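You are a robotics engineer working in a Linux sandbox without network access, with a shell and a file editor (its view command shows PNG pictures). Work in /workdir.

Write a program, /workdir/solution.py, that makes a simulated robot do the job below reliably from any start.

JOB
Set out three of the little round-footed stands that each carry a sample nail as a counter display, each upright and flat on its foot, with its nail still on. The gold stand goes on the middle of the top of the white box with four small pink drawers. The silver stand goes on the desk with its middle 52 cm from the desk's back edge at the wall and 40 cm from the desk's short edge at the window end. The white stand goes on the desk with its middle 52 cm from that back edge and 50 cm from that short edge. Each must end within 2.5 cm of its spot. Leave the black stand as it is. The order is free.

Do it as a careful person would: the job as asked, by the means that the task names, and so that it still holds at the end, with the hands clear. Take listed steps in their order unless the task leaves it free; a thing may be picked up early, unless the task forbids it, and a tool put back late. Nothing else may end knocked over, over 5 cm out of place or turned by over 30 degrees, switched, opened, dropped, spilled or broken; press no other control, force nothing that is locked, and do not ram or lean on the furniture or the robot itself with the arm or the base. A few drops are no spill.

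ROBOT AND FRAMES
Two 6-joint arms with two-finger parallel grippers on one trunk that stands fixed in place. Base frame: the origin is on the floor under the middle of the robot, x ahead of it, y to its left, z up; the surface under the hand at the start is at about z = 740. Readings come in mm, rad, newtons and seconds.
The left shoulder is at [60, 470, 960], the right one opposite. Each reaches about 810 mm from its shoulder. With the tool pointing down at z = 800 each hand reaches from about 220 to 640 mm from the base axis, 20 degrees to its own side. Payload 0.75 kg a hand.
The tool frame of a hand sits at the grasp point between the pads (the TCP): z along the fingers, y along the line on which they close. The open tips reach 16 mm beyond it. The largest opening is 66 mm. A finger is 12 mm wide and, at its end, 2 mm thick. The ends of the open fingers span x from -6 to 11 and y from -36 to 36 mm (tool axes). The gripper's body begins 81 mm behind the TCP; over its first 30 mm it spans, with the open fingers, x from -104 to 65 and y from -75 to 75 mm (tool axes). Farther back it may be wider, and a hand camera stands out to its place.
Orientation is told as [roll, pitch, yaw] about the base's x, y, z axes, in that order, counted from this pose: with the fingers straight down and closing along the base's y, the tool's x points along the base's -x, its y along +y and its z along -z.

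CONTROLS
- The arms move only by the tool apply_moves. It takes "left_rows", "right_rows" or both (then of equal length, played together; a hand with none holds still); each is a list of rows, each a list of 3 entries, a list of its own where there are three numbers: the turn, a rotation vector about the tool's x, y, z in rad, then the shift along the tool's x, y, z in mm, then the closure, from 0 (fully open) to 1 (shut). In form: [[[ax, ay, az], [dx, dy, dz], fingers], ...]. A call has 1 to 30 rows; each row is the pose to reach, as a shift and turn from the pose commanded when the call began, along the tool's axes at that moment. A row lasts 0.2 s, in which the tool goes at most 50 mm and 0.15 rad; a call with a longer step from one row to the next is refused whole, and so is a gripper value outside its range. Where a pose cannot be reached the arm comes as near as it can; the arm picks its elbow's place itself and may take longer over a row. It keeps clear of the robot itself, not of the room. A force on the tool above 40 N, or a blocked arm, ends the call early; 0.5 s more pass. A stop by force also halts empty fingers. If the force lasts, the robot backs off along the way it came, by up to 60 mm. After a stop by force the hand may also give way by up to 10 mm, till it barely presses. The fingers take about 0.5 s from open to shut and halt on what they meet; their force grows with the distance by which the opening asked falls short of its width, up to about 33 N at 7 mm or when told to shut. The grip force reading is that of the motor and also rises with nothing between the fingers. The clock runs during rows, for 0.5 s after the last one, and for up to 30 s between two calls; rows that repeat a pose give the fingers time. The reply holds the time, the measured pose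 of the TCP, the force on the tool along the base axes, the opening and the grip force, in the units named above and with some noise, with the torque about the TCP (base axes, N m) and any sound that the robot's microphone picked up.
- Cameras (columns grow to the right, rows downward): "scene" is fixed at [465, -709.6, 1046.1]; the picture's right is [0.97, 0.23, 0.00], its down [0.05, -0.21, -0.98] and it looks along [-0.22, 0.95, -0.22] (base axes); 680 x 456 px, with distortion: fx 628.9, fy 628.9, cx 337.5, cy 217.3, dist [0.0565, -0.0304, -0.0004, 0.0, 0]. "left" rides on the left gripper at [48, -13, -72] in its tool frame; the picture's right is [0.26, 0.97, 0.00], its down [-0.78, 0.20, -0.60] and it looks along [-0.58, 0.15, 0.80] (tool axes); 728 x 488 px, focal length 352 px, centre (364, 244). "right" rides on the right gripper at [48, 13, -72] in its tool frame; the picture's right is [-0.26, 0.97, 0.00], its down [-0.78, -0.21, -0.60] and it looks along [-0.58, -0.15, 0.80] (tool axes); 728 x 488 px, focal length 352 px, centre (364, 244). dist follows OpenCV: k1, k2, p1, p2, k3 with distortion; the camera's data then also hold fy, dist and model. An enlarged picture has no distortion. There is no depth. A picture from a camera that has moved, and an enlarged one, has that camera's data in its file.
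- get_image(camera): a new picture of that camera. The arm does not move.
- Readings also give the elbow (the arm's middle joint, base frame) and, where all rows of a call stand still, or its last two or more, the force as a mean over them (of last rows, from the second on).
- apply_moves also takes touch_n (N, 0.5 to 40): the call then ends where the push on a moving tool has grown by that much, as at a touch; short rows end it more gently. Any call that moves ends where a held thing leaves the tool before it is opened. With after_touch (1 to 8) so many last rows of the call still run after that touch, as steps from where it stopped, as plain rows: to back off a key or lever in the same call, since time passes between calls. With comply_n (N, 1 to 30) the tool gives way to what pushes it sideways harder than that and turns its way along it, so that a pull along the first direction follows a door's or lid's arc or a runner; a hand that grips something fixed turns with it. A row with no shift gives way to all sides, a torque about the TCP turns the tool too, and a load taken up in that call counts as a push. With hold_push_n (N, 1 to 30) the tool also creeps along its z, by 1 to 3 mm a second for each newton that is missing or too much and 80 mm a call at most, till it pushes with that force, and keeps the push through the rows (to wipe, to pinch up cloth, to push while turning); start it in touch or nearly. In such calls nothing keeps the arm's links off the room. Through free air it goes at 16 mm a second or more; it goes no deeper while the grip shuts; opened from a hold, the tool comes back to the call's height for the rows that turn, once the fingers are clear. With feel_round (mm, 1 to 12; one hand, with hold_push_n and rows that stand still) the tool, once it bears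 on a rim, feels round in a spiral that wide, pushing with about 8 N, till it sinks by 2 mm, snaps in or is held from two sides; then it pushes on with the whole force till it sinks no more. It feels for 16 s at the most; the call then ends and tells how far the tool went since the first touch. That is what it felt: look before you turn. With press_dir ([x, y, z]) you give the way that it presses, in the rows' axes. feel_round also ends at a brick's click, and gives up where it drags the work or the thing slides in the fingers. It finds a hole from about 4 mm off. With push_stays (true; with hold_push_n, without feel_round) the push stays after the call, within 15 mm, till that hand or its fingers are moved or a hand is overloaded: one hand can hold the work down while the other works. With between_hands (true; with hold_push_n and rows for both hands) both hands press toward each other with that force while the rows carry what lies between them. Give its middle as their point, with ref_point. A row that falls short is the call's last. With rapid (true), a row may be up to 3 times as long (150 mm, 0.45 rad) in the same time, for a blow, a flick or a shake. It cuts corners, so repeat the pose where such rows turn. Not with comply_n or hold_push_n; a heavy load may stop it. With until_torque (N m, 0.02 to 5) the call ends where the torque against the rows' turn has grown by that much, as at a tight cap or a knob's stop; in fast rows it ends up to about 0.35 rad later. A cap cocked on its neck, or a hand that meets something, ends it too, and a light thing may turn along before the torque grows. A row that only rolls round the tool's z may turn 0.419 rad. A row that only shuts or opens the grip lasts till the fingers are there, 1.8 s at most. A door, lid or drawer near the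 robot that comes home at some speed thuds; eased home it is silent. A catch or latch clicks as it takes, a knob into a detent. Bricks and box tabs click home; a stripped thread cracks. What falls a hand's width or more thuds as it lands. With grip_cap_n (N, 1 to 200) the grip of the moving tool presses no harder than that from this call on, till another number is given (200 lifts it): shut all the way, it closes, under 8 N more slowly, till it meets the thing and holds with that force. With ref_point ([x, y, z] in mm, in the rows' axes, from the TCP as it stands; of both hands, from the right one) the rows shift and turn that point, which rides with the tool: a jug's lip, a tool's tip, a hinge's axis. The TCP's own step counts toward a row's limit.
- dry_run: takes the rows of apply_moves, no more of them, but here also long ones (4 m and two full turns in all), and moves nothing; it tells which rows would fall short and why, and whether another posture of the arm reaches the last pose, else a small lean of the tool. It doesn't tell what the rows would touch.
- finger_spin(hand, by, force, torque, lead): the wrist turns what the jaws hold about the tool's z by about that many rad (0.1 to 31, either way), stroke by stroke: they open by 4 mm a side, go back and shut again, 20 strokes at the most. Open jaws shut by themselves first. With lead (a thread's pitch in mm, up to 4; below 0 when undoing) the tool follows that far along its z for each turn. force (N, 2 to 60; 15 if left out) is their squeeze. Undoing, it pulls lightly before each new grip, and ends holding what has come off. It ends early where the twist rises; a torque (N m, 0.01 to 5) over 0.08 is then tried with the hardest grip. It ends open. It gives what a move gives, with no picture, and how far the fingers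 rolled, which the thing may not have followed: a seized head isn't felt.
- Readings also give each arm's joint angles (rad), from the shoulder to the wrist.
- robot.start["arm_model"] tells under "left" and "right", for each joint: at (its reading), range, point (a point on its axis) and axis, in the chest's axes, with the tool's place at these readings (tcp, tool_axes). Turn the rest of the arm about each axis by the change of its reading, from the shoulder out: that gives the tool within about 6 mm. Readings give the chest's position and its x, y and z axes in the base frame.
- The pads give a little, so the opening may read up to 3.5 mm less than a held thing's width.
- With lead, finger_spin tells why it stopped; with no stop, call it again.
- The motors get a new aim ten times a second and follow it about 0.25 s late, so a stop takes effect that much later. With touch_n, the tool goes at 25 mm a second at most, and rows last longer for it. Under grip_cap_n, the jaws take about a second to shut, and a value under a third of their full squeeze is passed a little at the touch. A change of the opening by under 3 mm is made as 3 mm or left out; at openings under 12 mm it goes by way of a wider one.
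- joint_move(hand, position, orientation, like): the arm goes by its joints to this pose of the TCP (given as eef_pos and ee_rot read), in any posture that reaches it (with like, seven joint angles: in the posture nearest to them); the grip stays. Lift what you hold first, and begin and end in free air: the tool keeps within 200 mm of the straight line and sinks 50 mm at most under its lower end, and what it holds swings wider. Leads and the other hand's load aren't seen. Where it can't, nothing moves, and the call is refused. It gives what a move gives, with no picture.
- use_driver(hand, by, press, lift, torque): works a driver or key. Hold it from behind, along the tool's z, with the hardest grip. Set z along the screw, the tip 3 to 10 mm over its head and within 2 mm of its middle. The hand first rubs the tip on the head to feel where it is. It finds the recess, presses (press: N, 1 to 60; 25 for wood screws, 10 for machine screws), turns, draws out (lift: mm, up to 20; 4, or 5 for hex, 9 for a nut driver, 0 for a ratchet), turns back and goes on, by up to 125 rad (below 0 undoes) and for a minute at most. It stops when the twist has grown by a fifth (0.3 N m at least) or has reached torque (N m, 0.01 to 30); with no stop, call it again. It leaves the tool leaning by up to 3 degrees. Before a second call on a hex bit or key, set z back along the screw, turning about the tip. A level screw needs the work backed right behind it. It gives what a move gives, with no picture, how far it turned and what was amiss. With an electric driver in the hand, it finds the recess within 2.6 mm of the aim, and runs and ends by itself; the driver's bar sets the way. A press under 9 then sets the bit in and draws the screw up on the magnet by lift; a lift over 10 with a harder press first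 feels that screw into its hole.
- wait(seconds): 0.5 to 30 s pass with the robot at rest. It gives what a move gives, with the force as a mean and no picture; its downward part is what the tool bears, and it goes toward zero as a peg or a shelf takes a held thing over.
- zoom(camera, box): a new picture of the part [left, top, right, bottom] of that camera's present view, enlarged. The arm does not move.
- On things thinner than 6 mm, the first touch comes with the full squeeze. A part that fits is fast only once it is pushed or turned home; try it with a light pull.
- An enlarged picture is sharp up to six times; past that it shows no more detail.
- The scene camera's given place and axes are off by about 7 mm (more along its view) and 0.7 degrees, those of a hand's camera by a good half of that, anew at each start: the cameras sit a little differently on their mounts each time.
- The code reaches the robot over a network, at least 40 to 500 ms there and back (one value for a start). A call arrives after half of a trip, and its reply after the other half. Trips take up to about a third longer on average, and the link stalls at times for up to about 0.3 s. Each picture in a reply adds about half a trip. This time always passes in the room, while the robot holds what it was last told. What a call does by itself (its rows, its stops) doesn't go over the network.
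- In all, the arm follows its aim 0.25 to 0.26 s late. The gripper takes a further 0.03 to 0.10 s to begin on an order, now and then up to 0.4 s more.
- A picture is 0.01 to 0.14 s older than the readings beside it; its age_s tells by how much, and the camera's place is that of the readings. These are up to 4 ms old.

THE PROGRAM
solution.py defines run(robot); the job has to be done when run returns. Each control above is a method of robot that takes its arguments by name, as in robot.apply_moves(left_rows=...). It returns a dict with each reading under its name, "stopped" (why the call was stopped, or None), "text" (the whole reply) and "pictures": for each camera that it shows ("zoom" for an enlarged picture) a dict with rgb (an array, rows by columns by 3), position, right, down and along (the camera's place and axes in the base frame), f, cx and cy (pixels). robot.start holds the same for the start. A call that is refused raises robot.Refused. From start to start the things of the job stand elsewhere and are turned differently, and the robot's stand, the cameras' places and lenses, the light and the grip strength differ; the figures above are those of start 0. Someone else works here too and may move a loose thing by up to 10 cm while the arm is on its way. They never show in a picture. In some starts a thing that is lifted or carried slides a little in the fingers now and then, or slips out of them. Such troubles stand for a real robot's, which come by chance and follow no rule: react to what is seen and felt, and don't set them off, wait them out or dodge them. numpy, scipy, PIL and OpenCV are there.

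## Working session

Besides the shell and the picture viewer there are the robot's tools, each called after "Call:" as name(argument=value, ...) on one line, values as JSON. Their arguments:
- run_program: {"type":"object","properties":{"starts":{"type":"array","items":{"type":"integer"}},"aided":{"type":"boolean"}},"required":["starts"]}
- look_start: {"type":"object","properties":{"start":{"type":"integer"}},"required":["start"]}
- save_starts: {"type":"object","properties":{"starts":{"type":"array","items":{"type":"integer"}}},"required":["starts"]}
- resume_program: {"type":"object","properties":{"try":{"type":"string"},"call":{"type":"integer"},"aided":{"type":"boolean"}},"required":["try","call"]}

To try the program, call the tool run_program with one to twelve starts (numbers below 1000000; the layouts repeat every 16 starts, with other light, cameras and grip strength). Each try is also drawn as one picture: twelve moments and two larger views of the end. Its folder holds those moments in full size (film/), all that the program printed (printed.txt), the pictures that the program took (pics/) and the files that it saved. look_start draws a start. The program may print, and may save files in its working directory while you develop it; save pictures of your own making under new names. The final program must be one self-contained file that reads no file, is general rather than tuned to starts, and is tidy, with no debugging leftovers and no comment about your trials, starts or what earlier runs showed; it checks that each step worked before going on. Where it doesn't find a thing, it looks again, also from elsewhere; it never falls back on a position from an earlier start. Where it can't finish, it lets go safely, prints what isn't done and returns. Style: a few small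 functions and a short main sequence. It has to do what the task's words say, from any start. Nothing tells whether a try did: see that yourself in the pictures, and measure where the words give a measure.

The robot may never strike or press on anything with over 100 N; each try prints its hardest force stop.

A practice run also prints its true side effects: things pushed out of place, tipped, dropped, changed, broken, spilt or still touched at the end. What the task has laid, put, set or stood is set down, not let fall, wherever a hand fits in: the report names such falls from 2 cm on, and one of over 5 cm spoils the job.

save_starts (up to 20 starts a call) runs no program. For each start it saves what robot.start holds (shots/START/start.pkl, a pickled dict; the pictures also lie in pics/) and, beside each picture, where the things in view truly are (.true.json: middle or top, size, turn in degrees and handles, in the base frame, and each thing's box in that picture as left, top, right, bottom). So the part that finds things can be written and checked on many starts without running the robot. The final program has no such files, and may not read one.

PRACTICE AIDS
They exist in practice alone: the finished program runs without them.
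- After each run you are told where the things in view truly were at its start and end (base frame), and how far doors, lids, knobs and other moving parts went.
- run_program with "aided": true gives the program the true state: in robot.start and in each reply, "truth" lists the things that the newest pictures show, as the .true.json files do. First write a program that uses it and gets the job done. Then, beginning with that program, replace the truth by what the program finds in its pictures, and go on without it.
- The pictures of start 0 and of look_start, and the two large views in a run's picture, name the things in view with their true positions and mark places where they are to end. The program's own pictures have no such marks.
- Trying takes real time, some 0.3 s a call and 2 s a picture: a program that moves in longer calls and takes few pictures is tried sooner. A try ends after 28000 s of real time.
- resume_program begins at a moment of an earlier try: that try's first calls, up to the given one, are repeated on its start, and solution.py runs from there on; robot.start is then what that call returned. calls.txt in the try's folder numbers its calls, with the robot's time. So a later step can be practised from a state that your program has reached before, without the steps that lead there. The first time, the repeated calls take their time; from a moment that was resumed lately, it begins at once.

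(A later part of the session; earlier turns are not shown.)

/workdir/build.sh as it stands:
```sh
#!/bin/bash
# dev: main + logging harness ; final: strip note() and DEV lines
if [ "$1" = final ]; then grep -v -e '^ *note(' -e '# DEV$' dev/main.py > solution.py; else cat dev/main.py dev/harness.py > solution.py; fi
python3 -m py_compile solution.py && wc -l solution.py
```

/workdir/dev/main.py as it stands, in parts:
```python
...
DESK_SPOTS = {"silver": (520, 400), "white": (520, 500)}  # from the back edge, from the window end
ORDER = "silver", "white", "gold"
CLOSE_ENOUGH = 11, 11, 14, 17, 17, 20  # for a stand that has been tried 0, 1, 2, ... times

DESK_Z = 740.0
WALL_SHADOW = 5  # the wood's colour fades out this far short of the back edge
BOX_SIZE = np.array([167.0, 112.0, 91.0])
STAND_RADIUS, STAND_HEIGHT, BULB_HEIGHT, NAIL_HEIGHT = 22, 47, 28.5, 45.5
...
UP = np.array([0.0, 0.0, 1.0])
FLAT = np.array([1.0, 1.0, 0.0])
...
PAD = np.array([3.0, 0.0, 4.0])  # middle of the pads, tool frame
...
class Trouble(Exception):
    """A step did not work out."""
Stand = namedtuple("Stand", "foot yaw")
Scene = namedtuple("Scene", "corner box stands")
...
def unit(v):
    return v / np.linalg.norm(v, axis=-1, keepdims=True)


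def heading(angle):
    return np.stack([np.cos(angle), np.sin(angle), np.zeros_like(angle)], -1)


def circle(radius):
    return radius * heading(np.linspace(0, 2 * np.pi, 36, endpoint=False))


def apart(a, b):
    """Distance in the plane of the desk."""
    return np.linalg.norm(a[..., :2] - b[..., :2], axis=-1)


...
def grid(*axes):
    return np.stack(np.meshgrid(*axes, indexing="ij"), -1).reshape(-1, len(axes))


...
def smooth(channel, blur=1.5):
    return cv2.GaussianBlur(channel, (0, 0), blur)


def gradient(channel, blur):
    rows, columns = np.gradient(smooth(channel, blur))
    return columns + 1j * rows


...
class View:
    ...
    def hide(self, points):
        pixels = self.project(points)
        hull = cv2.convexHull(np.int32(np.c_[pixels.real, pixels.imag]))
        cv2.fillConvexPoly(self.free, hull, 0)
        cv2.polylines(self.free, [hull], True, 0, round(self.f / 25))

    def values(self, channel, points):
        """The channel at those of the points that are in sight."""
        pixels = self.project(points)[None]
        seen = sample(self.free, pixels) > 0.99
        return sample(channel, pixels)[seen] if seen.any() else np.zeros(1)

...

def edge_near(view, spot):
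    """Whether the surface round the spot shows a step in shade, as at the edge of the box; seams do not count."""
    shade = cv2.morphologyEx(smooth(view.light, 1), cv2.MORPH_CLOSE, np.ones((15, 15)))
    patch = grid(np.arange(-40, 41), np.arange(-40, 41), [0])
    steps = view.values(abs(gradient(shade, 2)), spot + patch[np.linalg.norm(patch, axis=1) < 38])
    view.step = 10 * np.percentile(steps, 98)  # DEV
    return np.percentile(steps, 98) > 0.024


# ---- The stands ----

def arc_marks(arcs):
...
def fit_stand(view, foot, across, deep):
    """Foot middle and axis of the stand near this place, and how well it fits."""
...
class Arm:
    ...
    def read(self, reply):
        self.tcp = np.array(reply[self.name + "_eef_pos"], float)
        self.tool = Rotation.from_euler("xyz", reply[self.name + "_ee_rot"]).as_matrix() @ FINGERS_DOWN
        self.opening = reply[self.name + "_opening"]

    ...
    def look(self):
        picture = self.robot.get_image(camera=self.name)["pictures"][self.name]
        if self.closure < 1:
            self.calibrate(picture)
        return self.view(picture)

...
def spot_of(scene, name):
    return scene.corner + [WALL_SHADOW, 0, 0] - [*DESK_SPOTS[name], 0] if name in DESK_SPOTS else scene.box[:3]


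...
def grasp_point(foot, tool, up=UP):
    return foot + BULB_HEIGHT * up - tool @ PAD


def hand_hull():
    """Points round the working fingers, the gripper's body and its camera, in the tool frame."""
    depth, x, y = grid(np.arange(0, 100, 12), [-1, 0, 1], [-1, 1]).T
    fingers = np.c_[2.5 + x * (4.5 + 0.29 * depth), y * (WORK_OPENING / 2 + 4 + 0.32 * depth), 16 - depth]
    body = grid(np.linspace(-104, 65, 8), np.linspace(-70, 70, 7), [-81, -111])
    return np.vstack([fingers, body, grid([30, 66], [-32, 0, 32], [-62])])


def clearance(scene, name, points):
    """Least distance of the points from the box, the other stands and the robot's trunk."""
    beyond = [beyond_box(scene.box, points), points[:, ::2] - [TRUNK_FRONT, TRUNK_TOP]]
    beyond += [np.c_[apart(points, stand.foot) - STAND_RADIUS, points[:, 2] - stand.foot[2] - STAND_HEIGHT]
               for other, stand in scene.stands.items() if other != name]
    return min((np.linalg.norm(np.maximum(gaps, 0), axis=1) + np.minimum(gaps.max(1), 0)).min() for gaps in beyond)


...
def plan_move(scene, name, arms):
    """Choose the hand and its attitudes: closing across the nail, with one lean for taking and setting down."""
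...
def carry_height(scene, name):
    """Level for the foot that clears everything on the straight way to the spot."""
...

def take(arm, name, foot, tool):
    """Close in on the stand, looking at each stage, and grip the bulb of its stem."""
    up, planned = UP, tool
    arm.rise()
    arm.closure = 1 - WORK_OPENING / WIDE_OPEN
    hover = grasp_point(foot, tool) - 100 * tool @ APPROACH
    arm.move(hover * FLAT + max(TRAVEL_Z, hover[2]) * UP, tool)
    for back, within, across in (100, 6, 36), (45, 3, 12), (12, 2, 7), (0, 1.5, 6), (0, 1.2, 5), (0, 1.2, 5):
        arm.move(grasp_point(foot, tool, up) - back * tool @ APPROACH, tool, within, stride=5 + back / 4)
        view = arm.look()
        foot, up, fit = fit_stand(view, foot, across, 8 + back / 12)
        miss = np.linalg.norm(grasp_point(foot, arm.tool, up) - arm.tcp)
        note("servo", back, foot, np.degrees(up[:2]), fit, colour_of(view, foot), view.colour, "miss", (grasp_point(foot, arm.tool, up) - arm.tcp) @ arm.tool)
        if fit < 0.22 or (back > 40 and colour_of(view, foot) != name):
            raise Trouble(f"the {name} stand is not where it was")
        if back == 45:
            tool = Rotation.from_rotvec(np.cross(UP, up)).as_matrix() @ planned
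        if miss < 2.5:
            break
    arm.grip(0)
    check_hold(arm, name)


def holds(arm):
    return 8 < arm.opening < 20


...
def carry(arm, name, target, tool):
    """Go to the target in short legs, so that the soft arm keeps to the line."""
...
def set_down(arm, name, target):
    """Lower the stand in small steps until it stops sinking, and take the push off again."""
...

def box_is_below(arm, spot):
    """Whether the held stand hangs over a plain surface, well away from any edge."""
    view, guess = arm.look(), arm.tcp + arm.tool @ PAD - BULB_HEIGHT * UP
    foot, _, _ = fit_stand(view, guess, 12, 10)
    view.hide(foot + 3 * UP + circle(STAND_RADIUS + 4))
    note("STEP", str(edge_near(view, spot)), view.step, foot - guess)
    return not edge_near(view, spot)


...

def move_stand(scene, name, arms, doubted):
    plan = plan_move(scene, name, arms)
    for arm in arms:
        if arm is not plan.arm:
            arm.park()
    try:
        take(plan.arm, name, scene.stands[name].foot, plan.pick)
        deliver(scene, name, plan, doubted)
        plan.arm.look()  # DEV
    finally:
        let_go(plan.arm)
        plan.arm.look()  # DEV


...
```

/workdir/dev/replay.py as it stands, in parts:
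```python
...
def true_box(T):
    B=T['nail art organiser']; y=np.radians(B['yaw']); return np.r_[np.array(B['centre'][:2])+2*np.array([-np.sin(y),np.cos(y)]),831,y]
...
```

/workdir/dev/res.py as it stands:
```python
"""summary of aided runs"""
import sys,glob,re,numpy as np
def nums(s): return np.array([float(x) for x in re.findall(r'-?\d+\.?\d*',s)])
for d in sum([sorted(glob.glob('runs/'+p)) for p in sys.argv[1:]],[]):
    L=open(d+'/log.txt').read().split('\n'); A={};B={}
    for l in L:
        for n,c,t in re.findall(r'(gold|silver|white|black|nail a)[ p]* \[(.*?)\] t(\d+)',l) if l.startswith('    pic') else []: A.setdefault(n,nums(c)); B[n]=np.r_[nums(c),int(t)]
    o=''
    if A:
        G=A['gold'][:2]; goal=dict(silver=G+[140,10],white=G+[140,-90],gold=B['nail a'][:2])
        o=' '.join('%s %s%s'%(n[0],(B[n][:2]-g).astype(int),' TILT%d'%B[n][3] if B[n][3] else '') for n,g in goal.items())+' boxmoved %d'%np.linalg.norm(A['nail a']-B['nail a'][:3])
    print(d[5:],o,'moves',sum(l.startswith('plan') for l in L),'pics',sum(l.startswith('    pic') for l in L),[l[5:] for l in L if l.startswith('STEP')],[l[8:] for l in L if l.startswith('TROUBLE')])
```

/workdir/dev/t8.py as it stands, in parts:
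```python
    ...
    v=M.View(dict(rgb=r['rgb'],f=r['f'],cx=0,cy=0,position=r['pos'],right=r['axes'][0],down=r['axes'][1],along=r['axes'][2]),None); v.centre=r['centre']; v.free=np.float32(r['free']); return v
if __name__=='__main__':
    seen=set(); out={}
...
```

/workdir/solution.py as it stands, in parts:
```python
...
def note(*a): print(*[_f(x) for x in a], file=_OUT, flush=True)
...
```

```bash
cd /workdir; cat dev/replay.py; cat dev/grips.py
```

```text
import sys,pickle,glob,types,os,numpy as np,cv2
sys.path.insert(0,'dev')
import main as M
from data import sheet,dots
np.set_printoptions(suppress=True,linewidth=200,precision=2)
M.note=lambda *a:None
def pictures(d):
    """yield (index, kind, arm, view, truth) for a run folder"""
    st,L=pickle.load(open(d+'/log.pkl','rb')); rb=types.SimpleNamespace(start=st)
    A={h:M.Arm(rb,h) for h in('left','right')}; T={}
    for n,k,r in L[::-1]:
        for t in r.get('truth') or []: T[t['name']]=t
    for t in st.get('truth') or []: T[t['name']]=t

    for i,(n,k,r) in enumerate([('start',{},st)]+L):
        for t in r.get('truth') or []: T[t['name']]=t
        if n=='apply_moves':
            for h in A:
                if h+'_rows' in k: A[h].read(r)
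        elif n in('get_image','zoom') and k['camera'] in A:
            a=A[k['camera']]; (n=='get_image' and a.seat_fit<0.5 and a.calibrate(r['pictures'][a.name])); yield i,n,a,a.view(r['pictures']['zoom' if n=='zoom' else a.name]),dict(T)
def surveys(d):
    """corrected survey views (cached)"""
    c=d+'/surv.pkl'; cache=pickle.load(open('/tmp/'+c.replace('/','_'),'rb')) if os.path.exists('/tmp/'+c.replace('/','_')) else {}
    first=None
    for i,n,a,v,T in pictures(d):
        if n=='zoom' or a.tcp[2]<1060 or a.name!='left': continue
        if i in cache: v.turn(cache[i])
        else:
            lean=np.degrees(np.arcsin(a.tool[0,2]))
            if lean<1 and (first is None or np.linalg.norm(first.tcp-v.tcp)>30):
                corner=M.find_corner(v); first=v if corner is not None else None
                if first is None: continue
            elif first is None: continue
            else: v.turn(first.turned); M.align(v,corner)
            cache[i]=v.turned
        yield i,v,T
    pickle.dump(cache,open('/tmp/'+c.replace('/','_'),'wb'))
def dirs(*pats): return [d for p in pats for d in sorted(glob.glob('runs/'+p))]
def true_box(T):
    B=T['nail art organiser']; y=np.radians(B['yaw']); return np.r_[np.array(B['centre'][:2])+2*np.array([-np.sin(y),np.cos(y)]),831,y]
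def true_corner(T): return np.array(T['black practice stand']['centre'])+[640,730,-21]
import sys,glob,re,numpy as np
def nums(s): return np.array([float(x) for x in re.findall(r'-?\d+\.?\d*',s)])
rows=[]
for d in sum([sorted(glob.glob('runs/'+p)) for p in sys.argv[1:]],[]):
    L=open(d+'/log.txt').read().split('\n')
    for j,l in enumerate(L):
        if l.startswith('plan'): name=l.split()[1]; lean=-nums(l)[2]; fits=[]
        if l.startswith('servo'): fits.append(nums(l)[6])
        if l.startswith('hold'):
            k=next((k for k in range(j,len(L)) if L[k].startswith(('touch','TROUBLE'))))
            mv=[nums(x.split('->')[1]) for x in L[j-1:k] if x.startswith('      mv')]
            z=np.array([m[2] for m in mv])-mv[0][2]; far=[np.linalg.norm(m[:2]-mv[0][:2])>12 and np.linalg.norm(m[:2]-mv[-1][:2])>6 for m in mv]
            P=[re.search(name+r'[ p]* \[(.*?)\] t(\d+)',x) for x in L[j:k+14] if x.startswith('    pic')]; P=[nums(p[0]) for p in P if p]
            Q=[re.search(name+r'[ p]* \[(.*?)\] t(\d+)',x) for x in L[k:k+14] if x.startswith('    pic')]; Q=[nums(p[0]) for p in Q if p]
            rows.append('%-6s %2d %s open %.1f>%.1f F%2.0f touch %4.1f z %s tilt %s rel %.0f fits %s'%(name,lean,d[14:],mv[0][9],mv[-1][9],mv[0][10],nums(L[k])[-1] if L[k][0]=='t' else 99,'%d..%d'%(z[far].min(),z[far].max()) if any(far) else '-',int(P[0][3]) if P else '-',np.linalg.norm(Q[0][:3]-Q[-1][:3]) if Q else 0,' '.join('%d'%(100*f) for f in fits[:4])))
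print(*sorted(rows),sep='\n')
```

```bash
cd /workdir; python3 dev/t13.py
```

```text
008_start103  1 0.007 0.003 warm range 0.007 wgrad 0.0009
008_start106  5 0.010 0.004 warm range 0.127 wgrad 0.0027
008_start107  5 0.018 0.003 warm range 0.072 wgrad 0.0034
008_start108  1 0.009 0.003 warm range 0.073 wgrad 0.0014
008_start110  0 0.014 0.006 warm range 0.022 wgrad 0.0010
008_start111  6 0.011 0.004 warm range 0.074 wgrad 0.0022
008_start112  1 0.009 0.004 warm range 0.186 wgrad 0.0035
008_start114  2 0.009 0.003 warm range 0.191 wgrad 0.0036
008_start130  8 0.007 0.002 warm range 0.070 wgrad 0.0013
008_start131  4 0.009 0.003 warm range 0.013 wgrad 0.0007
008_start133  7 0.008 0.003 warm range 0.155 wgrad 0.0035
008_start97  2 0.011 0.003 warm range 0.032 wgrad 0.0008
009_start106 56 0.040 0.020 warm range 0.317 wgrad 0.0183
009_start106  4 0.015 0.004 warm range 0.054 wgrad 0.0025
009_start134 51 0.021 0.011 warm range 0.174 wgrad 0.0099
009_start134  3 0.010 0.003 warm range 0.105 wgrad 0.0032
009_start136 54 0.006 0.003 warm range 0.190 wgrad 0.0039
009_start136  3 0.007 0.002 warm range 0.012 wgrad 0.0005
009_start136  4 0.007 0.002 warm range 0.010 wgrad 0.0005
009_start141 48 0.041 0.025 warm range 0.171 wgrad 0.0128
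009_start141  2 0.008 0.003 warm range 0.028 wgrad 0.0010
```

```bash
cd /workdir; cp dev/main.py dev/main_009.py; python3 - <<'EOF'
p='dev/main.py'; s=open(p).read()
def rep(a,b):
    global s
    assert s.count(a)==1,(s.count(a),a); s=s.replace(a,b)
rep("CLOSE_ENOUGH = 11, 11, 14, 17, 17, 20 ","CLOSE_ENOUGH = 10, 10, 11, 12, 14, 16, 18 ")
rep("WALL_SHADOW = 5 ","WALL_SHADOW = 7 ")
a=s.index("def edge_near"); b=s.index("# ---- The stands")
s=s[:a]+'''def edge_near(view, spot):
    """Whether the surface round the spot shows a step in shade or colour, as at the box's edge; seams do not count."""
    shade = cv2.morphologyEx(smooth(view.light, 1), cv2.MORPH_CLOSE, np.ones((15, 15)))
    patch = spot + grid(np.arange(-32, 33), np.arange(-32, 33), [0])
    in_shade, in_colour = [np.percentile(view.values(abs(steps), patch[apart(patch, spot) < 32]), 98)
                           for steps in (gradient(shade, 1.5) - gradient(shade, 4), gradient(view.warmth, 3))]
    note("STEP", 1000 * in_shade, 1000 * in_colour, spot)
    return in_shade > 0.008 or in_colour > 0.007


'''+s[b:]
rep('''def take(arm, name, foot, tool):
    """Close in on the stand, looking at each stage, and grip the bulb of its stem."""
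    up, planned = UP, tool
''','''def doubt(doubted, place, thing):
    """Give up a surveyed place that looks wrong from close by, unless a second survey has borne it out."""
    if all(apart(place, other) > 12 for other in doubted):
        doubted.append(place)
        raise Trouble(f"the {thing} does not seem to be where it was")


def take(plan, name, surveyed, doubted):
    """Close in on the stand, looking at each stage, and grip the bulb of its stem."""
    arm, tool, foot, up = plan.arm, plan.pick, surveyed, UP
''')
rep('''        if back == 45:
            tool = Rotation.from_rotvec(np.cross(UP, up)).as_matrix() @ planned
''','''        if apart(foot, surveyed) > 27 + back / 10:
            doubt(doubted, surveyed, f"{name} stand")
        if back == 45:
            tool = Rotation.from_rotvec(np.cross(UP, up)).as_matrix() @ plan.pick
''')
a=s.index("def box_is_below"); b=s.index("def move_stand")
s=s[:a]+'''def check_box(arm, name, above, tool, spot):
    """Stop beside the spot with the held stand; tell whether the spot is well away from any edge."""
    aside = unit(tool[:, 1] * FLAT) * np.sign(tool[:, 1] @ (arm.shoulder - above))
    carry(arm, name, above + 45 * aside - 15 * unit(tool[:, 2] * FLAT), tool)
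    view = arm.look()
    foot, _, _ = fit_stand(view, arm.tcp + arm.tool @ PAD - BULB_HEIGHT * UP, 12, 10)
    view.hide(foot + 3 * UP + circle(STAND_RADIUS + 4))
    return not edge_near(view, spot)


def deliver(scene, name, plan, doubted):
    """Carry the held stand by the surveyed offset to its spot and set it down; failing that, put it back."""
    arm, foot, spot = plan.arm, scene.stands[name].foot, spot_of(scene, name)
    origin, origin_tool = arm.tcp, arm.tool
    drift, level = origin - grasp_point(foot, plan.pick), carry_height(scene, name)
    target, tool = grasp_point(spot, plan.place) + drift, plan.place @ plan.pick.T @ origin_tool
    lifted, above = origin + (level - foot[2]) * UP, target + (level - spot[2]) * UP
    note("hold", drift, level, spot)
    try:
        carry(arm, name, lifted, origin_tool)
        arm.look()  # DEV
        if name not in DESK_SPOTS and not check_box(arm, name, above, tool, spot + drift):
            doubt(doubted, spot, "white box")
        carry(arm, name, above, tool)
        set_down(arm, name, target)
    except Trouble:
        if holds(arm):
            carry(arm, name, arm.tcp * FLAT + lifted[2] * UP, arm.tool)
            carry(arm, name, lifted, origin_tool)
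            set_down(arm, name, origin)
        raise


'''+s[b:]
rep("take(plan.arm, name, scene.stands[name].foot, plan.pick)","take(plan, name, scene.stands[name].foot, doubted)")
open(p,'w').write(s)
EOF
cat > dev/faults.py <<'EOF'

# ---- injected faults ----
_count = {}; _ms = move_stand
def move_stand(scene, name, arms, doubted):
    k = _count[name] = _count.get(name, 0) + 1
    if name == 'silver' and k == 1:
        s = scene.stands[name]; scene = scene._replace(stands={**scene.stands, name: s._replace(foot=s.foot + [24, -32, 0])})
    if name == 'gold' and k == 1:
        d = heading(scene.box[3] + np.pi / 2); d = d * np.sign(d @ (scene.stands[name].foot - scene.box[:3]))
        scene = scene._replace(box=scene.box + np.r_[60 * d, 0])
    _ms(scene, name, arms, doubted)
EOF
./build.sh; cat dev/faults.py >> solution.py; python3 -m py_compile solution.py; grep -h '^hold' runs/008*/log.txt | awk '{print}' | sed 's/\].*//' | tr '\n' ';'
```

```text
856 solution.py
hold [4.5 3.8 5.6;hold [4.0 3.1 0.0;hold [-2.43 -3.42  1.72;hold [-3.7  4.6 -4.4;hold [-11.3   1.4   0.2;hold [-4.8 -2.2  3.4;hold [-14.8  -2.1  -3.4;hold [-5.5 -1.2  1.4;hold [ 2.0 20.8  2.3;hold [ 0.9 26.2  0.8;hold [-5.4 -5.2 -0.4;hold [ -5.5 -17.2  -1.8;hold [ -6.5 -16.2   2.3;hold [ 6.6  1.6 -3.1;hold [-0.3 13.9  1.6;hold [ 1.89  0.32 -0.48;hold [-3.1 15.4  1.9;hold [15.3  5.0 -3.1;hold [ 8.7 10.5  0.5;hold [ 4.6  2.4 -2.3;hold [-7.9 -9.2 -3.0;hold [-1.6 -9.7 -0.2;hold [ 4.9 -1.5 -2.0;hold [-4.2 -1.7  0.8;hold [ 2.0 -8.4 -2.1;hold [-0.7 -6.4  1.0;hold [-2.96 -1.68  0.42;hold [ 1.8 -5.0 -1.9;hold [-1.8 -6.7  0.8;hold [-1.1 -1.7  4.6;hold [-2.2  6.5  0.4;hold [-1.46 -2.59  0.52;hold [0.14 1.10 0.42;hold [-5.9 -3.8  0.8;hold [ 2.28 -1.55  1.22;hold [-2.3 19.8  1.0;hold [ 1.3 18.8  2.8;hold [ 0.53 -2.76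  3.22;
```

View /workdir/start0/pics/000_scene.png

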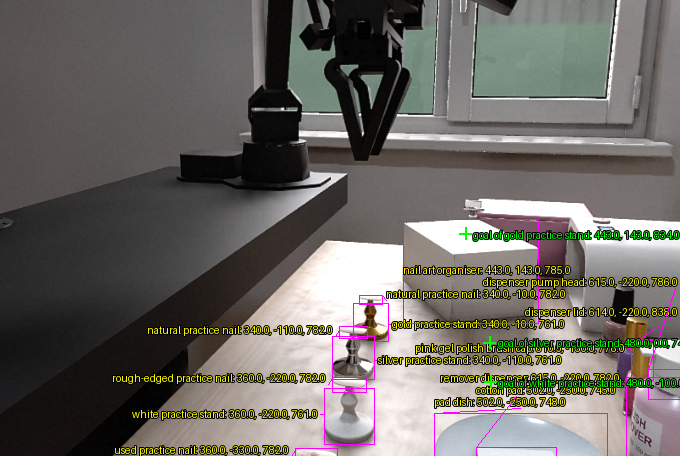

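Call:
run_program(starts=[134,136,107,111], aided=true)

```text
start 134: the program ran to its end; ended at 322 s after 262 calls; force stops 0; side effects: none; picture: runs/010_start134/film.png
truly, at the start (base frame, mm): gold practice stand middle [390.0, -10.0, 761.0], turned -90.0 degrees; nail art organiser middle [529.0, 140.0, 785.0], turned 82.0 degrees; silver practice stand middle [390.0, -110.0, 761.0], turned -90.0 degrees; white practice stand middle [410.0, -220.0, 761.0], turned -90.0 degrees; used practice nail middle [410.0, -330.0, 782.0], turned -90.0 degrees; rough-edged practice nail middle [410.0, -220.0, 782.0], turned -90.0 degrees; black practice stand middle [410.0, -330.0, 761.0], turned -90.0 degrees; dispenser lid middle [664.0, -220.0, 838.0], turned to 0.0 degrees (shut 0.0, open 125.0); pad dish middle [552.0, -250.0, 748.0], turned -90.0 degrees; cotton pad middle [552.0, -250.0, 745.0], its own corners [[518.0, -231.0, 745.0], [527.0, -280.0, 745.0], [586.0, -270.0, 745.0], [577.0, -220.0, 745.0]], 100% lying open; cotton pad middle [550.0, -370.0, 741.0], its own corners [[513.0, -357.0, 741.0], [530.0, -404.0, 741.0], [587.0, -383.0, 741.0], [570.0, -336.0, 741.0]], 100% lying open; natural practice nail middle [390.0, -10.0, 782.0], turned -90.0 degrees; dispenser pump head middle [665.0, -220.0, 786.0], turned -90.0 degrees; case catch middle [499.0, 283.0, 842.0], turned to 0.0 degrees (shut 0.0, open 90.0); natural practice nail middle [390.0, -110.0, 782.0], turned -90.0 degrees; remover dispenser middle [665.0, -220.0, 782.0], turned -90.0 degrees
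truly, at the end (base frame, mm): gold practice stand middle [528.0, 140.0, 852.0], turned -93.0 degrees; nail art organiser middle [529.0, 140.0, 785.0], turned 82.0 degrees; silver practice stand middle [528.0, 1.0, 761.0], turned -66.0 degrees; manicure desk top [655.0, -550.0, 740.0], turned -90.0 degrees; white practice stand middle [527.0, -100.0, 761.0], turned -87.0 degrees; used practice nail middle [410.0, -330.0, 782.0], turned -90.0 degrees; case catch middle [499.0, 283.0, 842.0], turned to 0.0 degrees (shut 0.0, open 90.0); black practice stand middle [410.0, -330.0, 761.0], turned -90.0 degrees; case lid middle [588.0, 325.0, 832.0], turned to -0.0 degrees (shut 0.0, open 100.0); natural practice nail middle [528.0, 140.0, 873.0], turned -93.0 degrees; cotton pad middle [550.0, -370.0, 741.0], its own corners [[513.0, -357.0, 741.0], [530.0, -404.0, 741.0], [587.0, -383.0, 741.0], [570.0, -336.0, 741.0]], 100% lying open; travel case middle [584.0, 325.0, 788.0], turned -90.0 degrees
truly, parts that move: dispenser lid turns from 0 (shut) to 125 (open) degrees: 0 at the start, 0 to 0 on the way, 0 at the end; case catch turns from 0 (shut) to 90 (open) degrees: 0 at the start, 0 to 0 on the way, 0 at the end; case lid turns from 0 (shut) to 100 (open) degrees: -0 at the start, -0 to -0 on the way, -0 at the end; sixty second key slides from 0 (shut) to 2 (open) mm: -0 at the start, -0 to -0 on the way, -0 at the end; thirty second key slides from 0 (shut) to 2 (open) mm: -0 at the start, -0 to -0 on the way, -0 at the end
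Trouble: the silver stand does not seem to be where it was.
Trouble: the white box does not seem to be where it was.

start 136: the program ran to its end; ended at 330 s after 300 calls; force stops 0; side effects: none; picture: runs/010_start136/film.png
truly, at the start (base frame, mm): gold practice stand middle [290.0, 90.0, 761.0], turned -90.0 degrees; nail art organiser middle [421.0, 261.0, 785.0], turned 1.0 degrees; silver practice stand middle [290.0, -10.0, 761.0], turned -90.0 degrees; white practice stand middle [310.0, -120.0, 761.0], turned -90.0 degrees; tips drawer middle [380.0, 257.0, 800.0], slid to 0.0 (shut 0.0, open 75.0); tape drawer middle [462.0, 258.0, 800.0], slid to 0.0 (shut 0.0, open 75.0); case catch middle [399.0, 383.0, 842.0], turned to 0.0 degrees (shut 0.0, open 90.0); sixty second key middle [570.0, 207.0, 848.0], slid to -0.0 (shut 0.0, open 2.0); thirty second key middle [570.0, 293.0, 848.0], slid to -0.0 (shut 0.0, open 2.0); tools drawer middle [380.0, 257.0, 757.0], slid to 0.0 (shut 0.0, open 75.0); spare drawer middle [462.0, 258.0, 757.0], slid to 0.0 (shut 0.0, open 75.0); case lid middle [488.0, 425.0, 832.0], turned to -0.0 degrees (shut 0.0, open 100.0); natural practice nail middle [290.0, -10.0, 782.0], turned -90.0 degrees; rough-edged practice nail middle [310.0, -120.0, 782.0], turned -90.0 degrees; gel lamp middle [610.0, 250.0, 793.0], turned -90.0 degrees; natural practice nail middle [290.0, 90.0, 782.0], turned -90.0 degrees
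truly, at the end (base frame, mm): gold practice stand middle [421.0, 260.0, 852.0], turned -89.0 degrees; nail art organiser middle [421.0, 261.0, 785.0], turned 1.0 degrees; silver practice stand middle [435.0, 96.0, 761.0], turned -93.0 degrees; manicure desk top [555.0, -450.0, 740.0], turned -90.0 degrees; white practice stand middle [436.0, 6.0, 761.0], turned -93.0 degrees; case catch middle [399.0, 383.0, 842.0], turned to 0.0 degrees (shut 0.0, open 90.0); natural practice nail middle [421.0, 260.0, 873.0], turned -89.0 degrees; tips drawer middle [380.0, 257.0, 800.0], slid to 0.0 (shut 0.0, open 75.0); case lid middle [488.0, 425.0, 832.0], turned to -0.0 degrees (shut 0.0, open 100.0); used practice nail middle [310.0, -230.0, 782.0], turned -90.0 degrees; tools drawer middle [380.0, 257.0, 757.0], slid to 0.0 (shut 0.0, open 75.0); black practice stand middle [310.0, -230.0, 761.0], turned -90.0 degrees; tape drawer middle [462.0, 258.0, 800.0], slid to 0.0 (shut 0.0, open 75.0); travel case middle [483.0, 425.0, 788.0], turned -90.0 degrees; spare drawer middle [462.0, 258.0, 757.0], slid to 0.0 (shut 0.0, open 75.0); thirty second key middle [570.0, 293.0, 848.0], slid to -0.0 (shut 0.0, open 2.0)
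truly, parts that move: tips drawer slides from 0 (shut) to 75 (open) mm: 0 at the start, 0 to 0 on the way, 0 at the end; tape drawer slides from 0 (shut) to 75 (open) mm: 0 at the start, 0 to 0 on the way, 0 at the end; case catch turns from 0 (shut) to 90 (open) degrees: 0 at the start, 0 to 0 on the way, 0 at the end; sixty second key slides from 0 (shut) to 2 (open) mm: -0 at the start, -0 to -0 on the way, -0 at the end; thirty second key slides from 0 (shut) to 2 (open) mm: -0 at the start, -0 to -0 on the way, -0 at the end; tools drawer slides from 0 (shut) to 75 (open) mm: 0 at the start, 0 to 0 on the way, 0 at the end; spare drawer slides from 0 (shut) to 75 (open) mm: 0 at the start, 0 to 0 on the way, 0 at the end; case lid turns from 0 (shut) to 100 (open) degrees: -0 at the start, -0 to -0 on the way, -0 at the end
Trouble: the silver stand does not seem to be where it was.
Trouble: the white box does not seem to be where it was.

start 107: the program ran to its end; ended at 398 s after 350 calls; force stops 0; side effects: none; picture: runs/010_start107/film.png
truly, at the start (base frame, mm): gold practice stand middle [290.0, 40.0, 761.0], turned -90.0 degrees; nail art organiser middle [428.0, 167.0, 785.0], turned -174.0 degrees; silver practice stand middle [290.0, -60.0, 761.0], turned -90.0 degrees; white practice stand middle [310.0, -170.0, 761.0], turned -90.0 degrees; rough-edged practice nail middle [310.0, -170.0, 782.0], turned -90.0 degrees; dispenser lid middle [564.0, -170.0, 838.0], turned to 0.0 degrees (shut 0.0, open 125.0); used practice nail middle [310.0, -280.0, 782.0], turned -90.0 degrees; natural practice nail middle [290.0, -60.0, 782.0], turned -90.0 degrees; dispenser pump head middle [565.0, -170.0, 786.0], turned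 -90.0 degrees; pad dish middle [452.0, -200.0, 748.0], turned -90.0 degrees; cotton pad middle [452.0, -200.0, 745.0], its own corners [[418.0, -181.0, 745.0], [427.0, -230.0, 745.0], [486.0, -220.0, 745.0], [477.0, -170.0, 745.0]], 100% lying open; black practice stand middle [310.0, -280.0, 761.0], turned -90.0 degrees; pink gel polish brush cap middle [560.0, -80.0, 778.0], turned -107.0 degrees; remover dispenser middle [565.0, -170.0, 782.0], turned -90.0 degrees; cotton pad middle [450.0, -320.0, 741.0], its own corners [[413.0, -307.0, 741.0], [430.0, -354.0, 741.0], [487.0, -333.0, 741.0], [470.0, -286.0, 741.0]], 100% lying open; natural practice nail middle [290.0, 40.0, 782.0], turned -90.0 degrees
truly, at the end (base frame, mm): gold practice stand middle [423.0, 165.0, 852.0], turned -87.0 degrees; nail art organiser middle [428.0, 167.0, 785.0], turned -174.0 degrees; silver practice stand middle [433.0, 52.0, 761.0], turned -32.0 degrees; manicure desk top [555.0, -500.0, 740.0], turned -90.0 degrees; white practice stand middle [432.0, -43.0, 761.0], turned -87.0 degrees; case catch middle [399.0, 333.0, 842.0], turned to 0.0 degrees (shut 0.0, open 90.0); used practice nail middle [310.0, -280.0, 782.0], turned -90.0 degrees; case lid middle [488.0, 375.0, 832.0], turned to -0.0 degrees (shut 0.0, open 100.0); black practice stand middle [310.0, -280.0, 761.0], turned -90.0 degrees; natural practice nail middle [423.0, 165.0, 873.0], turned -87.0 degrees; travel case middle [484.0, 375.0, 788.0], turned -90.0 degrees; tape drawer middle [387.0, 166.0, 800.0], slid to 0.0 (shut 0.0, open 75.0); cotton pad middle [450.0, -320.0, 741.0], its own corners [[413.0, -307.0, 741.0], [430.0, -354.0, 741.0], [487.0, -333.0, 741.0], [470.0, -286.0, 741.0]], 100%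 lying open; tips drawer middle [469.0, 174.0, 800.0], slid to 0.0 (shut 0.0, open 75.0); thirty second key middle [570.0, 243.0, 848.0], slid to -0.0 (shut 0.0, open 2.0); pad dish middle [452.0, -200.0, 748.0], turned -90.0 degrees
truly, parts that move: dispenser lid turns from 0 (shut) to 125 (open) degrees: 0 at the start, 0 to 0 on the way, 0 at the end; tape drawer slides from 0 (shut) to 75 (open) mm: 0 at the start, 0 to 0 on the way, 0 at the end; case catch turns from 0 (shut) to 90 (open) degrees: 0 at the start, 0 to 0 on the way, 0 at the end; sixty second key slides from 0 (shut) to 2 (open) mm: -0 at the start, -0 to -0 on the way, -0 at the end; thirty second key slides from 0 (shut) to 2 (open) mm: -0 at the start, -0 to -0 on the way, -0 at the end; tips drawer slides from 0 (shut) to 75 (open) mm: 0 at the start, 0 to 0 on the way, 0 at the end; spare drawer slides from 0 (shut) to 75 (open) mm: 0 at the start, 0 to 0 on the way, 0 at the end; case lid turns from 0 (shut) to 100 (open) degrees: -0 at the start, -0 to -0 on the way, -0 at the end
Trouble: the silver stand is not where it was.
Trouble: the white stand does not seem to be where it was.
Trouble: the white box does not seem to be where it was.

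start 111: the program ran to its end; ended at 355 s after 272 calls; force stops 0; side effects: none; picture: runs/010_start111/film.png
truly, at the start (base frame, mm): gold practice stand middle [390.0, -10.0, 761.0], turned -90.0 degrees; nail art organiser middle [517.0, 141.0, 785.0], turned -19.0 degrees; silver practice stand middle [390.0, -110.0, 761.0], turned -90.0 degrees; white practice stand middle [410.0, -220.0, 761.0], turned -90.0 degrees; tips drawer middle [477.0, 151.0, 800.0], slid to 0.0 (shut 0.0, open 75.0); natural practice nail middle [390.0, -10.0, 782.0], turned -90.0 degrees; rough-edged practice nail middle [410.0, -220.0, 782.0], turned -90.0 degrees; natural practice nail middle [390.0, -110.0, 782.0], turned -90.0 degrees; tools drawer middle [477.0, 151.0, 757.0], slid to 0.0 (shut 0.0, open 75.0); case catch middle [499.0, 283.0, 842.0], turned to 0.0 degrees (shut 0.0, open 90.0); used practice nail middle [410.0, -330.0, 782.0], turned -90.0 degrees; tape drawer middle [555.0, 125.0, 800.0], slid to 0.0 (shut 0.0, open 75.0); black practice stand middle [410.0, -330.0, 761.0], turned -90.0 degrees; spare drawer middle [555.0, 125.0, 757.0], slid to 0.0 (shut 0.0, open 75.0); pad dish middle [552.0, -250.0, 748.0], turned -90.0 degrees; cotton pad middle [552.0, -250.0, 745.0], its own corners [[518.0, -231.0, 745.0], [527.0, -280.0, 745.0], [586.0, -269.0, 745.0], [577.0, -220.0, 745.0]], 100% lying open
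truly, at the end (base frame, mm): gold practice stand middle [508.0, 142.0, 852.0], turned -96.0 degrees; nail art organiser middle [517.0, 141.0, 785.0], turned -19.0 degrees; silver practice stand middle [531.0, 0.0, 761.0], turned -86.0 degrees; manicure desk top [655.0, -550.0, 740.0], turned -90.0 degrees; white practice stand middle [532.0, -101.0, 761.0], turned -89.0 degrees; used practice nail middle [410.0, -330.0, 782.0], turned -90.0 degrees; case catch middle [499.0, 283.0, 842.0], turned to 0.0 degrees (shut 0.0, open 90.0); black practice stand middle [410.0, -330.0, 761.0], turned -90.0 degrees; natural practice nail middle [508.0, 142.0, 873.0], turned -96.0 degrees; case lid middle [588.0, 325.0, 832.0], turned to -0.0 degrees (shut 0.0, open 100.0); tips drawer middle [477.0, 151.0, 800.0], slid to 0.0 (shut 0.0, open 75.0); cotton pad middle [550.0, -370.0, 741.0], its own corners [[513.0, -357.0, 741.0], [530.0, -404.0, 741.0], [587.0, -383.0, 741.0], [570.0, -336.0, 741.0]], 100% lying open; travel case middle [583.0, 325.0, 788.0], turned -90.0 degrees; tools drawer middle [477.0, 151.0, 757.0], slid to 0.0 (shut 0.0, open 75.0); pad dish middle [552.0, -250.0, 748.0], turned -90.0 degrees; cotton pad middle [552.0, -250.0, 745.0], its own corners [[518.0, -231.0, 745.0], [527.0, -280.0, 745.0], [586.0, -269.0, 745.0], [577.0, -220.0, 745.0]], 100% lying open
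truly, parts that move: tips drawer slides from 0 (shut) to 75 (open) mm: 0 at the start, 0 to 0 on the way, 0 at the end; tools drawer slides from 0 (shut) to 75 (open) mm: 0 at the start, 0 to 0 on the way, 0 at the end; case catch turns from 0 (shut) to 90 (open) degrees: 0 at the start, 0 to 0 on the way, 0 at the end; tape drawer slides from 0 (shut) to 75 (open) mm: 0 at the start, 0 to 0 on the way, 0 at the end; spare drawer slides from 0 (shut) to 75 (open) mm: 0 at the start, 0 to 0 on the way, 0 at the end; sixty second key slides from 0 (shut) to 2 (open) mm: -0 at the start, -0 to -0 on the way, -0 at the end; case lid turns from 0 (shut) to 100 (open) degrees: -0 at the start, -0 to -0 on the way, -0 at the end; dispenser lid turns from 0 (shut) to 125 (open) degrees: 0 at the start, 0 to 0 on the way, 0 at the end
Trouble: the silver stand does not seem to be where it was.
Trouble: the white box does not seem to be where it was.
```

```bash
cd /workdir; python3 dev/res.py '010*'; grep -v -e '^      mv' -e '^    pic' -e '^  cand' -e '^align' -e '^box' -e '^zoomed' runs/010_start107/log.txt | cut -c1-190
```

```text
010_start107 s [3 2] w [2 7] g [-5 -2] boxmoved 0 moves 6 pics 141 ['19.6 11.7 [427.5  92.4 832.6]', '1.45 0.82 [423.4 151.2 829.6]'] ['the silver stand is not where it was', 'the white stand does not seem to be where it was', 'the white box does not seem to be where it was']
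010_start111 s [1 0] w [ 2 -1] g [-9  1] boxmoved 0 moves 5 pics 97 ['46.4 117.6 [495.4  75.8 827.6]', '3.24 1.98 [513.0 133.6 826.9]'] ['the silver stand does not seem to be where it was', 'the white box does not seem to be where it was']
010_start134 s [-2  1] w [-3  0] g [-1  0] boxmoved 0 moves 5 pics 83 ['30.5 13.5 [471.5 143.4 831.7]', '1.22 3.97 [529.7 137.0 829.8]'] ['the silver stand does not seem to be where it was', 'the white box does not seem to be where it was']
010_start136 s [ 5 -4] w [6 6] g [ 0 -1] boxmoved 0 moves 5 pics 110 ['38.2 70.5 [425.0 202.5 829.9]', '6.0 1.38 [425.6 261.0 830.1]'] ['the silver stand does not seem to be where it was', 'the white box does not seem to be where it was']
seat left [ 0.4 -2.2  6.0] 0.57
seat right [ 3.3  1.6 -4.3] 0.63
seat left [ 0.7 -2.1  6.6] 0.65
corner [173.4 939.5 436.8] [0.28 0.35 0.31] [-1.1 -4.6 -0.8]
seat left [ 0.4 -2.0  6.0] 0.67
corner [176.7 941.6 438.5] [0.49 0.35 0.33] [-1.1 -4.5 -0.7]
corner [177.6 942.3 438.6] [0.51 0.35 0.33] [-1.1 -4.5 -0.6]
SCENE [941.5 438.1 740.0] [428.6 151.8 831.0   0.1] black [ 305. -299.  740.] white [ 307. -187.  740.] gold [288.  28. 740.] silver [286. -72. 740.] ['silver', 'white', 'gold']
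plan silver 10.8 right [  0.0 -24.0   1.9] [  0.0 -24.0  50.0]
servo 100.0 [ 330.8 -116.4  736.5] [2.10 2.85] 0.15 None [-0.00  0.01  0.06  0.01] miss [-37.0 -11.7 112.1]
TROUBLE the silver stand is not where it was
corner [178.7 944.0 438.9] [0.51 0.35 0.33] [-1.2 -4.4 -0.6]
SCENE [942.3 438.3 740.0] [428.8 152.5 831.0   0.1] black [ 305. -300.  740.] white [ 306. -188.  740.] gold [289.  28. 740.] silver [287. -72. 740.] ['silver', 'white', 'gold']
plan white 1.38 right [  0.0 -20.0   6.2] [ -0.0 -20.0  10.0]
servo 100.0 [ 310.3 -159.1  742.9] [-2.71 -1.02] 0.59 white [ 0.35 -0.12  0.09  0.39] miss [-27.6  25.6  98.8]
servo 45.0 [ 307.9 -159.9  743.0] [-1.17 -0.85] 0.52 white [ 0.02 -0.07  0.15  0.14] miss [-6.0  0.4 43.1]
servo 12.0 [ 306.6 -160.4  742.0] [-1.77 -1.04] 0.54 white [ 0.25 -0.11  0.22  0.34] miss [-1.3 -1.6 13.5]
servo 0.00 [ 306.1 -160.3  742.0] [-1.30 -1.19] 0.60 white [ 0.36 -0.14  0.37  0.46] miss [0.62 0.42 0.60]
TROUBLE the white stand does not seem to be where it was
corner [179.5 943.7 438.8] [0.52 0.35 0.33] [-1.2 -4.5 -0.7]
SCENE [942.1 438.2 740.0] [428.0 156.8 831.0   0.1] black [ 306. -300.  740.] white [ 307. -188.  740.] gold [289.  28. 740.] silver [288. -72. 740.] ['silver', 'white', 'gold']
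plan gold 9.2 left [  0.0 -16.0  -2.1] [  0.0 -16.0   0.0]
servo 100.0 [292.4  18.9 743.2] [ 0.91 -0.78] 0.54 gold [-0.48  0.78  1.11  0.27] miss [-24.8  -7.2  98.9]
servo 45.0 [289.8  22.9 740.8] [-3.38  0.07] 0.62 gold [-0.89  0.93  0.79 -0.05] miss [-1.9  6.1 45.8]
servo 12.0 [284.4  22.9 741.4] [-3.72  0.94] 0.64 gold [-0.95  0.80  1.18 -0.24] miss [ 1.3 -2.7  7.1]
servo 0.00 [283.5  23.0 741.7] [-3.53  1.42] 0.63 gold [-1.41  0.73  0.87 -0.18] miss [ 1.41  1.13 -0.74]
hold [-5.9 -4.6  1.6] 853.0 [433.3  97.0 831.0]
STEP 19.6 11.7 [427.5  92.4 832.6]
touch [ 1.00 -1.70  0.50]
TROUBLE the white box does not seem to be where it was
corner [178.9 944.3 439.2] [0.52 0.35 0.33] [-1.2 -4.4 -0.6]
SCENE [942.5 438.4 740.0] [428.7 152.5 831.0   0.1] black [ 304. -299.  740.] white [ 306. -187.  740.] gold [288.  27. 740.] silver [287. -72. 740.] ['silver', 'white', 'gold']
plan silver 14.7 right [  0.0 -20.0   1.8] [  0.0 -20.0  60.0]
servo 100.0 [293.0 -48.5 740.1] [-2.41 -1.39] 0.44 silver [-0.34 -0.07  2.52  0.03] miss [-26.8  22.6 101.1]
seat right [ 3.26  1.32 -3.67] 0.63
servo 45.0 [290.6 -50.5 740.2] [-1.31 -1.65] 0.47 silver [-0.50 -0.09  3.99 -0.25] miss [-7.6 -1.1 42.8]
seat right [ 3.02  1.18 -3.62] 0.66
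servo 12.0 [287.7 -51.2 741.2] [-1.04 -0.97] 0.48 silver [-0.6 -0.2  4.8  0.0] miss [ 0.4 -0.5  8.9]
seat right [ 3.16  1.00 -3.65] 0.66
servo 0.00 [287.0 -51.4 741.8] [-1.13 -1.13] 0.50 silver [-1.49 -0.20  3.20 -0.23] miss [ 0.13  0.01 -1.60]
hold [ 2.0 21.7  0.7] 762.0 [429.5  38.4 740.0]
touch [0.81 1.46 0.10]
corner [177.6 941.3 439.5] [0.49 0.35 0.33] [-1.2 -4.5 -0.7]
SCENE [940.9 438.6 740.0] [427.7 152.9 831.0   0.1] silver [432.  40. 740.] black [ 303. -298.  740.] white [ 304. -187.  740.] gold [287.  28. 740.] ['white', 'gold']
plan white 1.34 right [  0.0 -20.0   6.6] [ -0.0 -20.0  10.0]
servo 100.0 [ 309.7 -159.7  742.8] [-2.20 -1.28] 0.61 white [ 0.32 -0.10  0.08  0.36] miss [-26.0  25.3  99.0]
servo 45.0 [ 308.9 -160.6  741.8] [-2.21 -0.55] 0.55 white [ 0.03 -0.07  0.11  0.18] miss [-6.6 -1.0 45.4]
servo 12.0 [ 307.1 -160.7  741.6] [-1.88 -1.32] 0.59 white [ 0.16 -0.12  0.18  0.33] miss [-1.7 -1.5 11.8]
servo 0.00 [ 305.9 -160.9  741.8] [-1.07 -1.09] 0.55 white [ 0.32 -0.14  0.39  0.38] miss [ 1.15  0.82 -1.38]
hold [ 4.0 26.4  1.3] 762.0 [427.9 -61.4 740.0]
touch [0.70 0.91 0.40]
corner [179.5 945.5 438.7] [0.52 0.35 0.33] [-1.1 -4.4 -0.6]
SCENE [943.1 438.2 740.0] [428.9 152.4 831.0   0.1] white [432. -57. 740.] silver [433.  40. 740.] black [ 304. -300.  740.] gold [288.  27. 740.] ['gold']
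plan gold 10.7 left [  0.0 -12.0   7.1] [  0.0 -12.0  10.0]
servo 100.0 [294.8  20.8 741.1] [-2.72 -0.38] 0.58 gold [-0.48  0.79  0.99  0.30] miss [-24.2  -5.7 100.0]
servo 45.0 [290.2  23.9 740.1] [-3.81  0.13] 0.63 gold [-0.98  1.01  0.78  0.03] miss [-3.0  5.3 44.8]
servo 12.0 [285.3  23.8 740.3] [-4.0  1.2] 0.67 gold [-1.07  0.93  1.21  0.01] miss [3.2 1.2 9.7]
servo 0.00 [284.0  23.6 740.8] [-3.95  1.25] 0.68 gold [-1.37  0.68  1.16 -0.16] miss [ 0.69  0.09 -0.74]
hold [-5.5 -1.1 -1.4] 853.0 [428.9 152.4 831.0]
STEP 1.45 0.82 [423.4 151.2 829.6]
touch [ 1.21 -0.29  2.80]
corner [178.4 943.3 439.0] [0.49 0.35 0.34] [-1.1 -4.5 -0.6]
SCENE [942.0 438.3 740.0] [428.1 153.3 831.0   0.1] gold [424. 153. 831.] white [432. -58. 740.] silver [433.  39. 740.] black [ 304. -299.  740.] []
cpu 61.3
```

```bash
cd /workdir; python3 - <<'EOF'
p='dev/main.py'; s=open(p).read()
def rep(a,b):
    global s
    assert s.count(a)==1,(s.count(a),a); s=s.replace(a,b)
rep("in_shade > 0.008 or in_colour > 0.007","in_shade > 0.011 or in_colour > 0.008")
rep("if apart(foot, surveyed) > 27 + back / 10:","if back > 40 and apart(foot, surveyed) > 32:")
open(p,'w').write(s)
EOF
cat > dev/t14.py <<'EOF'
"""planner under random moves"""
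from replay import *
import json
from multiprocessing import Pool
from main import *
def layout(k):
    T={}
    for f in glob.glob('shots/%d/**/*.true.json'%k,recursive=True):
        J=json.load(open(f)); J=J if isinstance(J,list) else J.get('things',J)
        for t in J: T[t['name']]=t
    return T
arms=[types.SimpleNamespace(name=n,shoulder=np.array([60.,470*s,960])) for n,s in(('left',1),('right',-1))]
def one(seed):
    r=np.random.default_rng(seed); T=layout(seed%16); box=true_box(T)
    G=np.array(T['gold practice stand']['centre'])*FLAT+740*UP
    S={n:Stand(G+o,0.) for n,o in dict(gold=[0,0,0],silver=[0,-100,0],white=[20,-210,0],black=[20,-320,0]).items()}
    sc=Scene(G+[660-WALL_SHADOW,410,0],box,S); name=ORDER[r.integers(3)]
    for n in ORDER[:ORDER.index(name)]: S[n]=Stand(spot_of(sc,n),0.)
    while 1:
        f=S[name].foot+r.uniform(40,100)*heading(np.array(r.uniform(0,6.28)))
        if clearance(sc,name,f+circle(22)+40*UP)>8: break
    S[name]=Stand(f,r.uniform(-.5,.5)); out=[]
    M.note=lambda *a: out.append(a)
    try: p=plan_move(sc,name,arms)
    except Trouble: return name,f-G,f,out[-1][2],-99,0,0
    tcp=grasp_point(f,p.pick)
    return name,f-G,f,out[-1][2],clearance(sc,name,tcp+hand_hull()@p.pick.T),-out[-1][4][1],out[-1][4][2]
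if __name__=='__main__':
    R=Pool().map(one,range(160))
    print(len(R),'fail',sum(x[4]==-99 for x in R),'tight',sum(-99<x[4]<8 for x in R))
    for x in sorted(R,key=lambda x:x[4])[:26]: print(x[0],x[1][:2].round(),x[2][:2].round(),np.round(x[3:]))
EOF
nproc; time OMP_NUM_THREADS=1 python3 dev/t14.py
```

```text
2
160 fail 0 tight 11
gold [-40.  73.] [250. 163.] [183.  -6.  12.  40.]
silver [  42. -152.] [ 432. -112.] [142.  -0.  40.  -4.]
silver [  26. -152.] [ 366. -112.] [104.   0.  32.   5.]
silver [ -0. -57.] [290.  33.] [105.   1.  24.  24.]
white [  -0. -264.] [ 390. -274.] [83.  2. 20. 24.]
silver [  37. -157.] [ 377. -117.] [ 134.    2.   36. -174.]
white [  -4. -265.] [ 386. -275.] [67.  7. 40. -2.]
white [  53. -277.] [ 443. -287.] [  91.    7.   20. -177.]
silver [-13. -59.] [327. -69.] [ 91.   8.  40. 142.]
silver [ 30. -61.] [370. -21.] [69.  8. 32. 21.]
silver [-20. -62.] [370. -72.] [ 54.   8.  32. -14.]
white [ -21. -286.] [ 269. -246.] [48. 10. 12. -3.]
silver [  8. -58.] [298. -18.] [ 75.  11.  24. 147.]
silver [  65. -170.] [355. -80.] [ 66.  11.  36. 172.]
silver [ -18. -159.] [ 372. -169.] [41. 12. 32.  6.]
gold [-15.  42.] [275. 132.] [26. 13. 12. -5.]
silver [-59. -52.] [281. -12.] [95. 13. 16.  7.]
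white [  -5. -252.] [ 285. -212.] [18. 13. 16. 11.]
white [  22. -259.] [ 412. -219.] [ 40.  13.  28. -42.]
silver [  47. -154.] [337. -64.] [  98.   13.   32. -167.]
silver [ -10. -154.] [ 380. -164.] [38. 14. 32. -7.]
silver [  89. -125.] [479. -35.] [238.  14.  36.  11.]
silver [  45. -128.] [385. -88.] [26. 14. 32.  6.]
silver [ 55. -64.] [445. -74.] [36. 14. 32. 20.]
silver [-72. -43.] [218.  -3.] [ 53.  14.  20. 163.]
silver [ -19. -174.] [271. -84.] [ 63.  15.  36. 141.]
real	0m37.032s
user	1m12.966s
sys	0m0.060s
```

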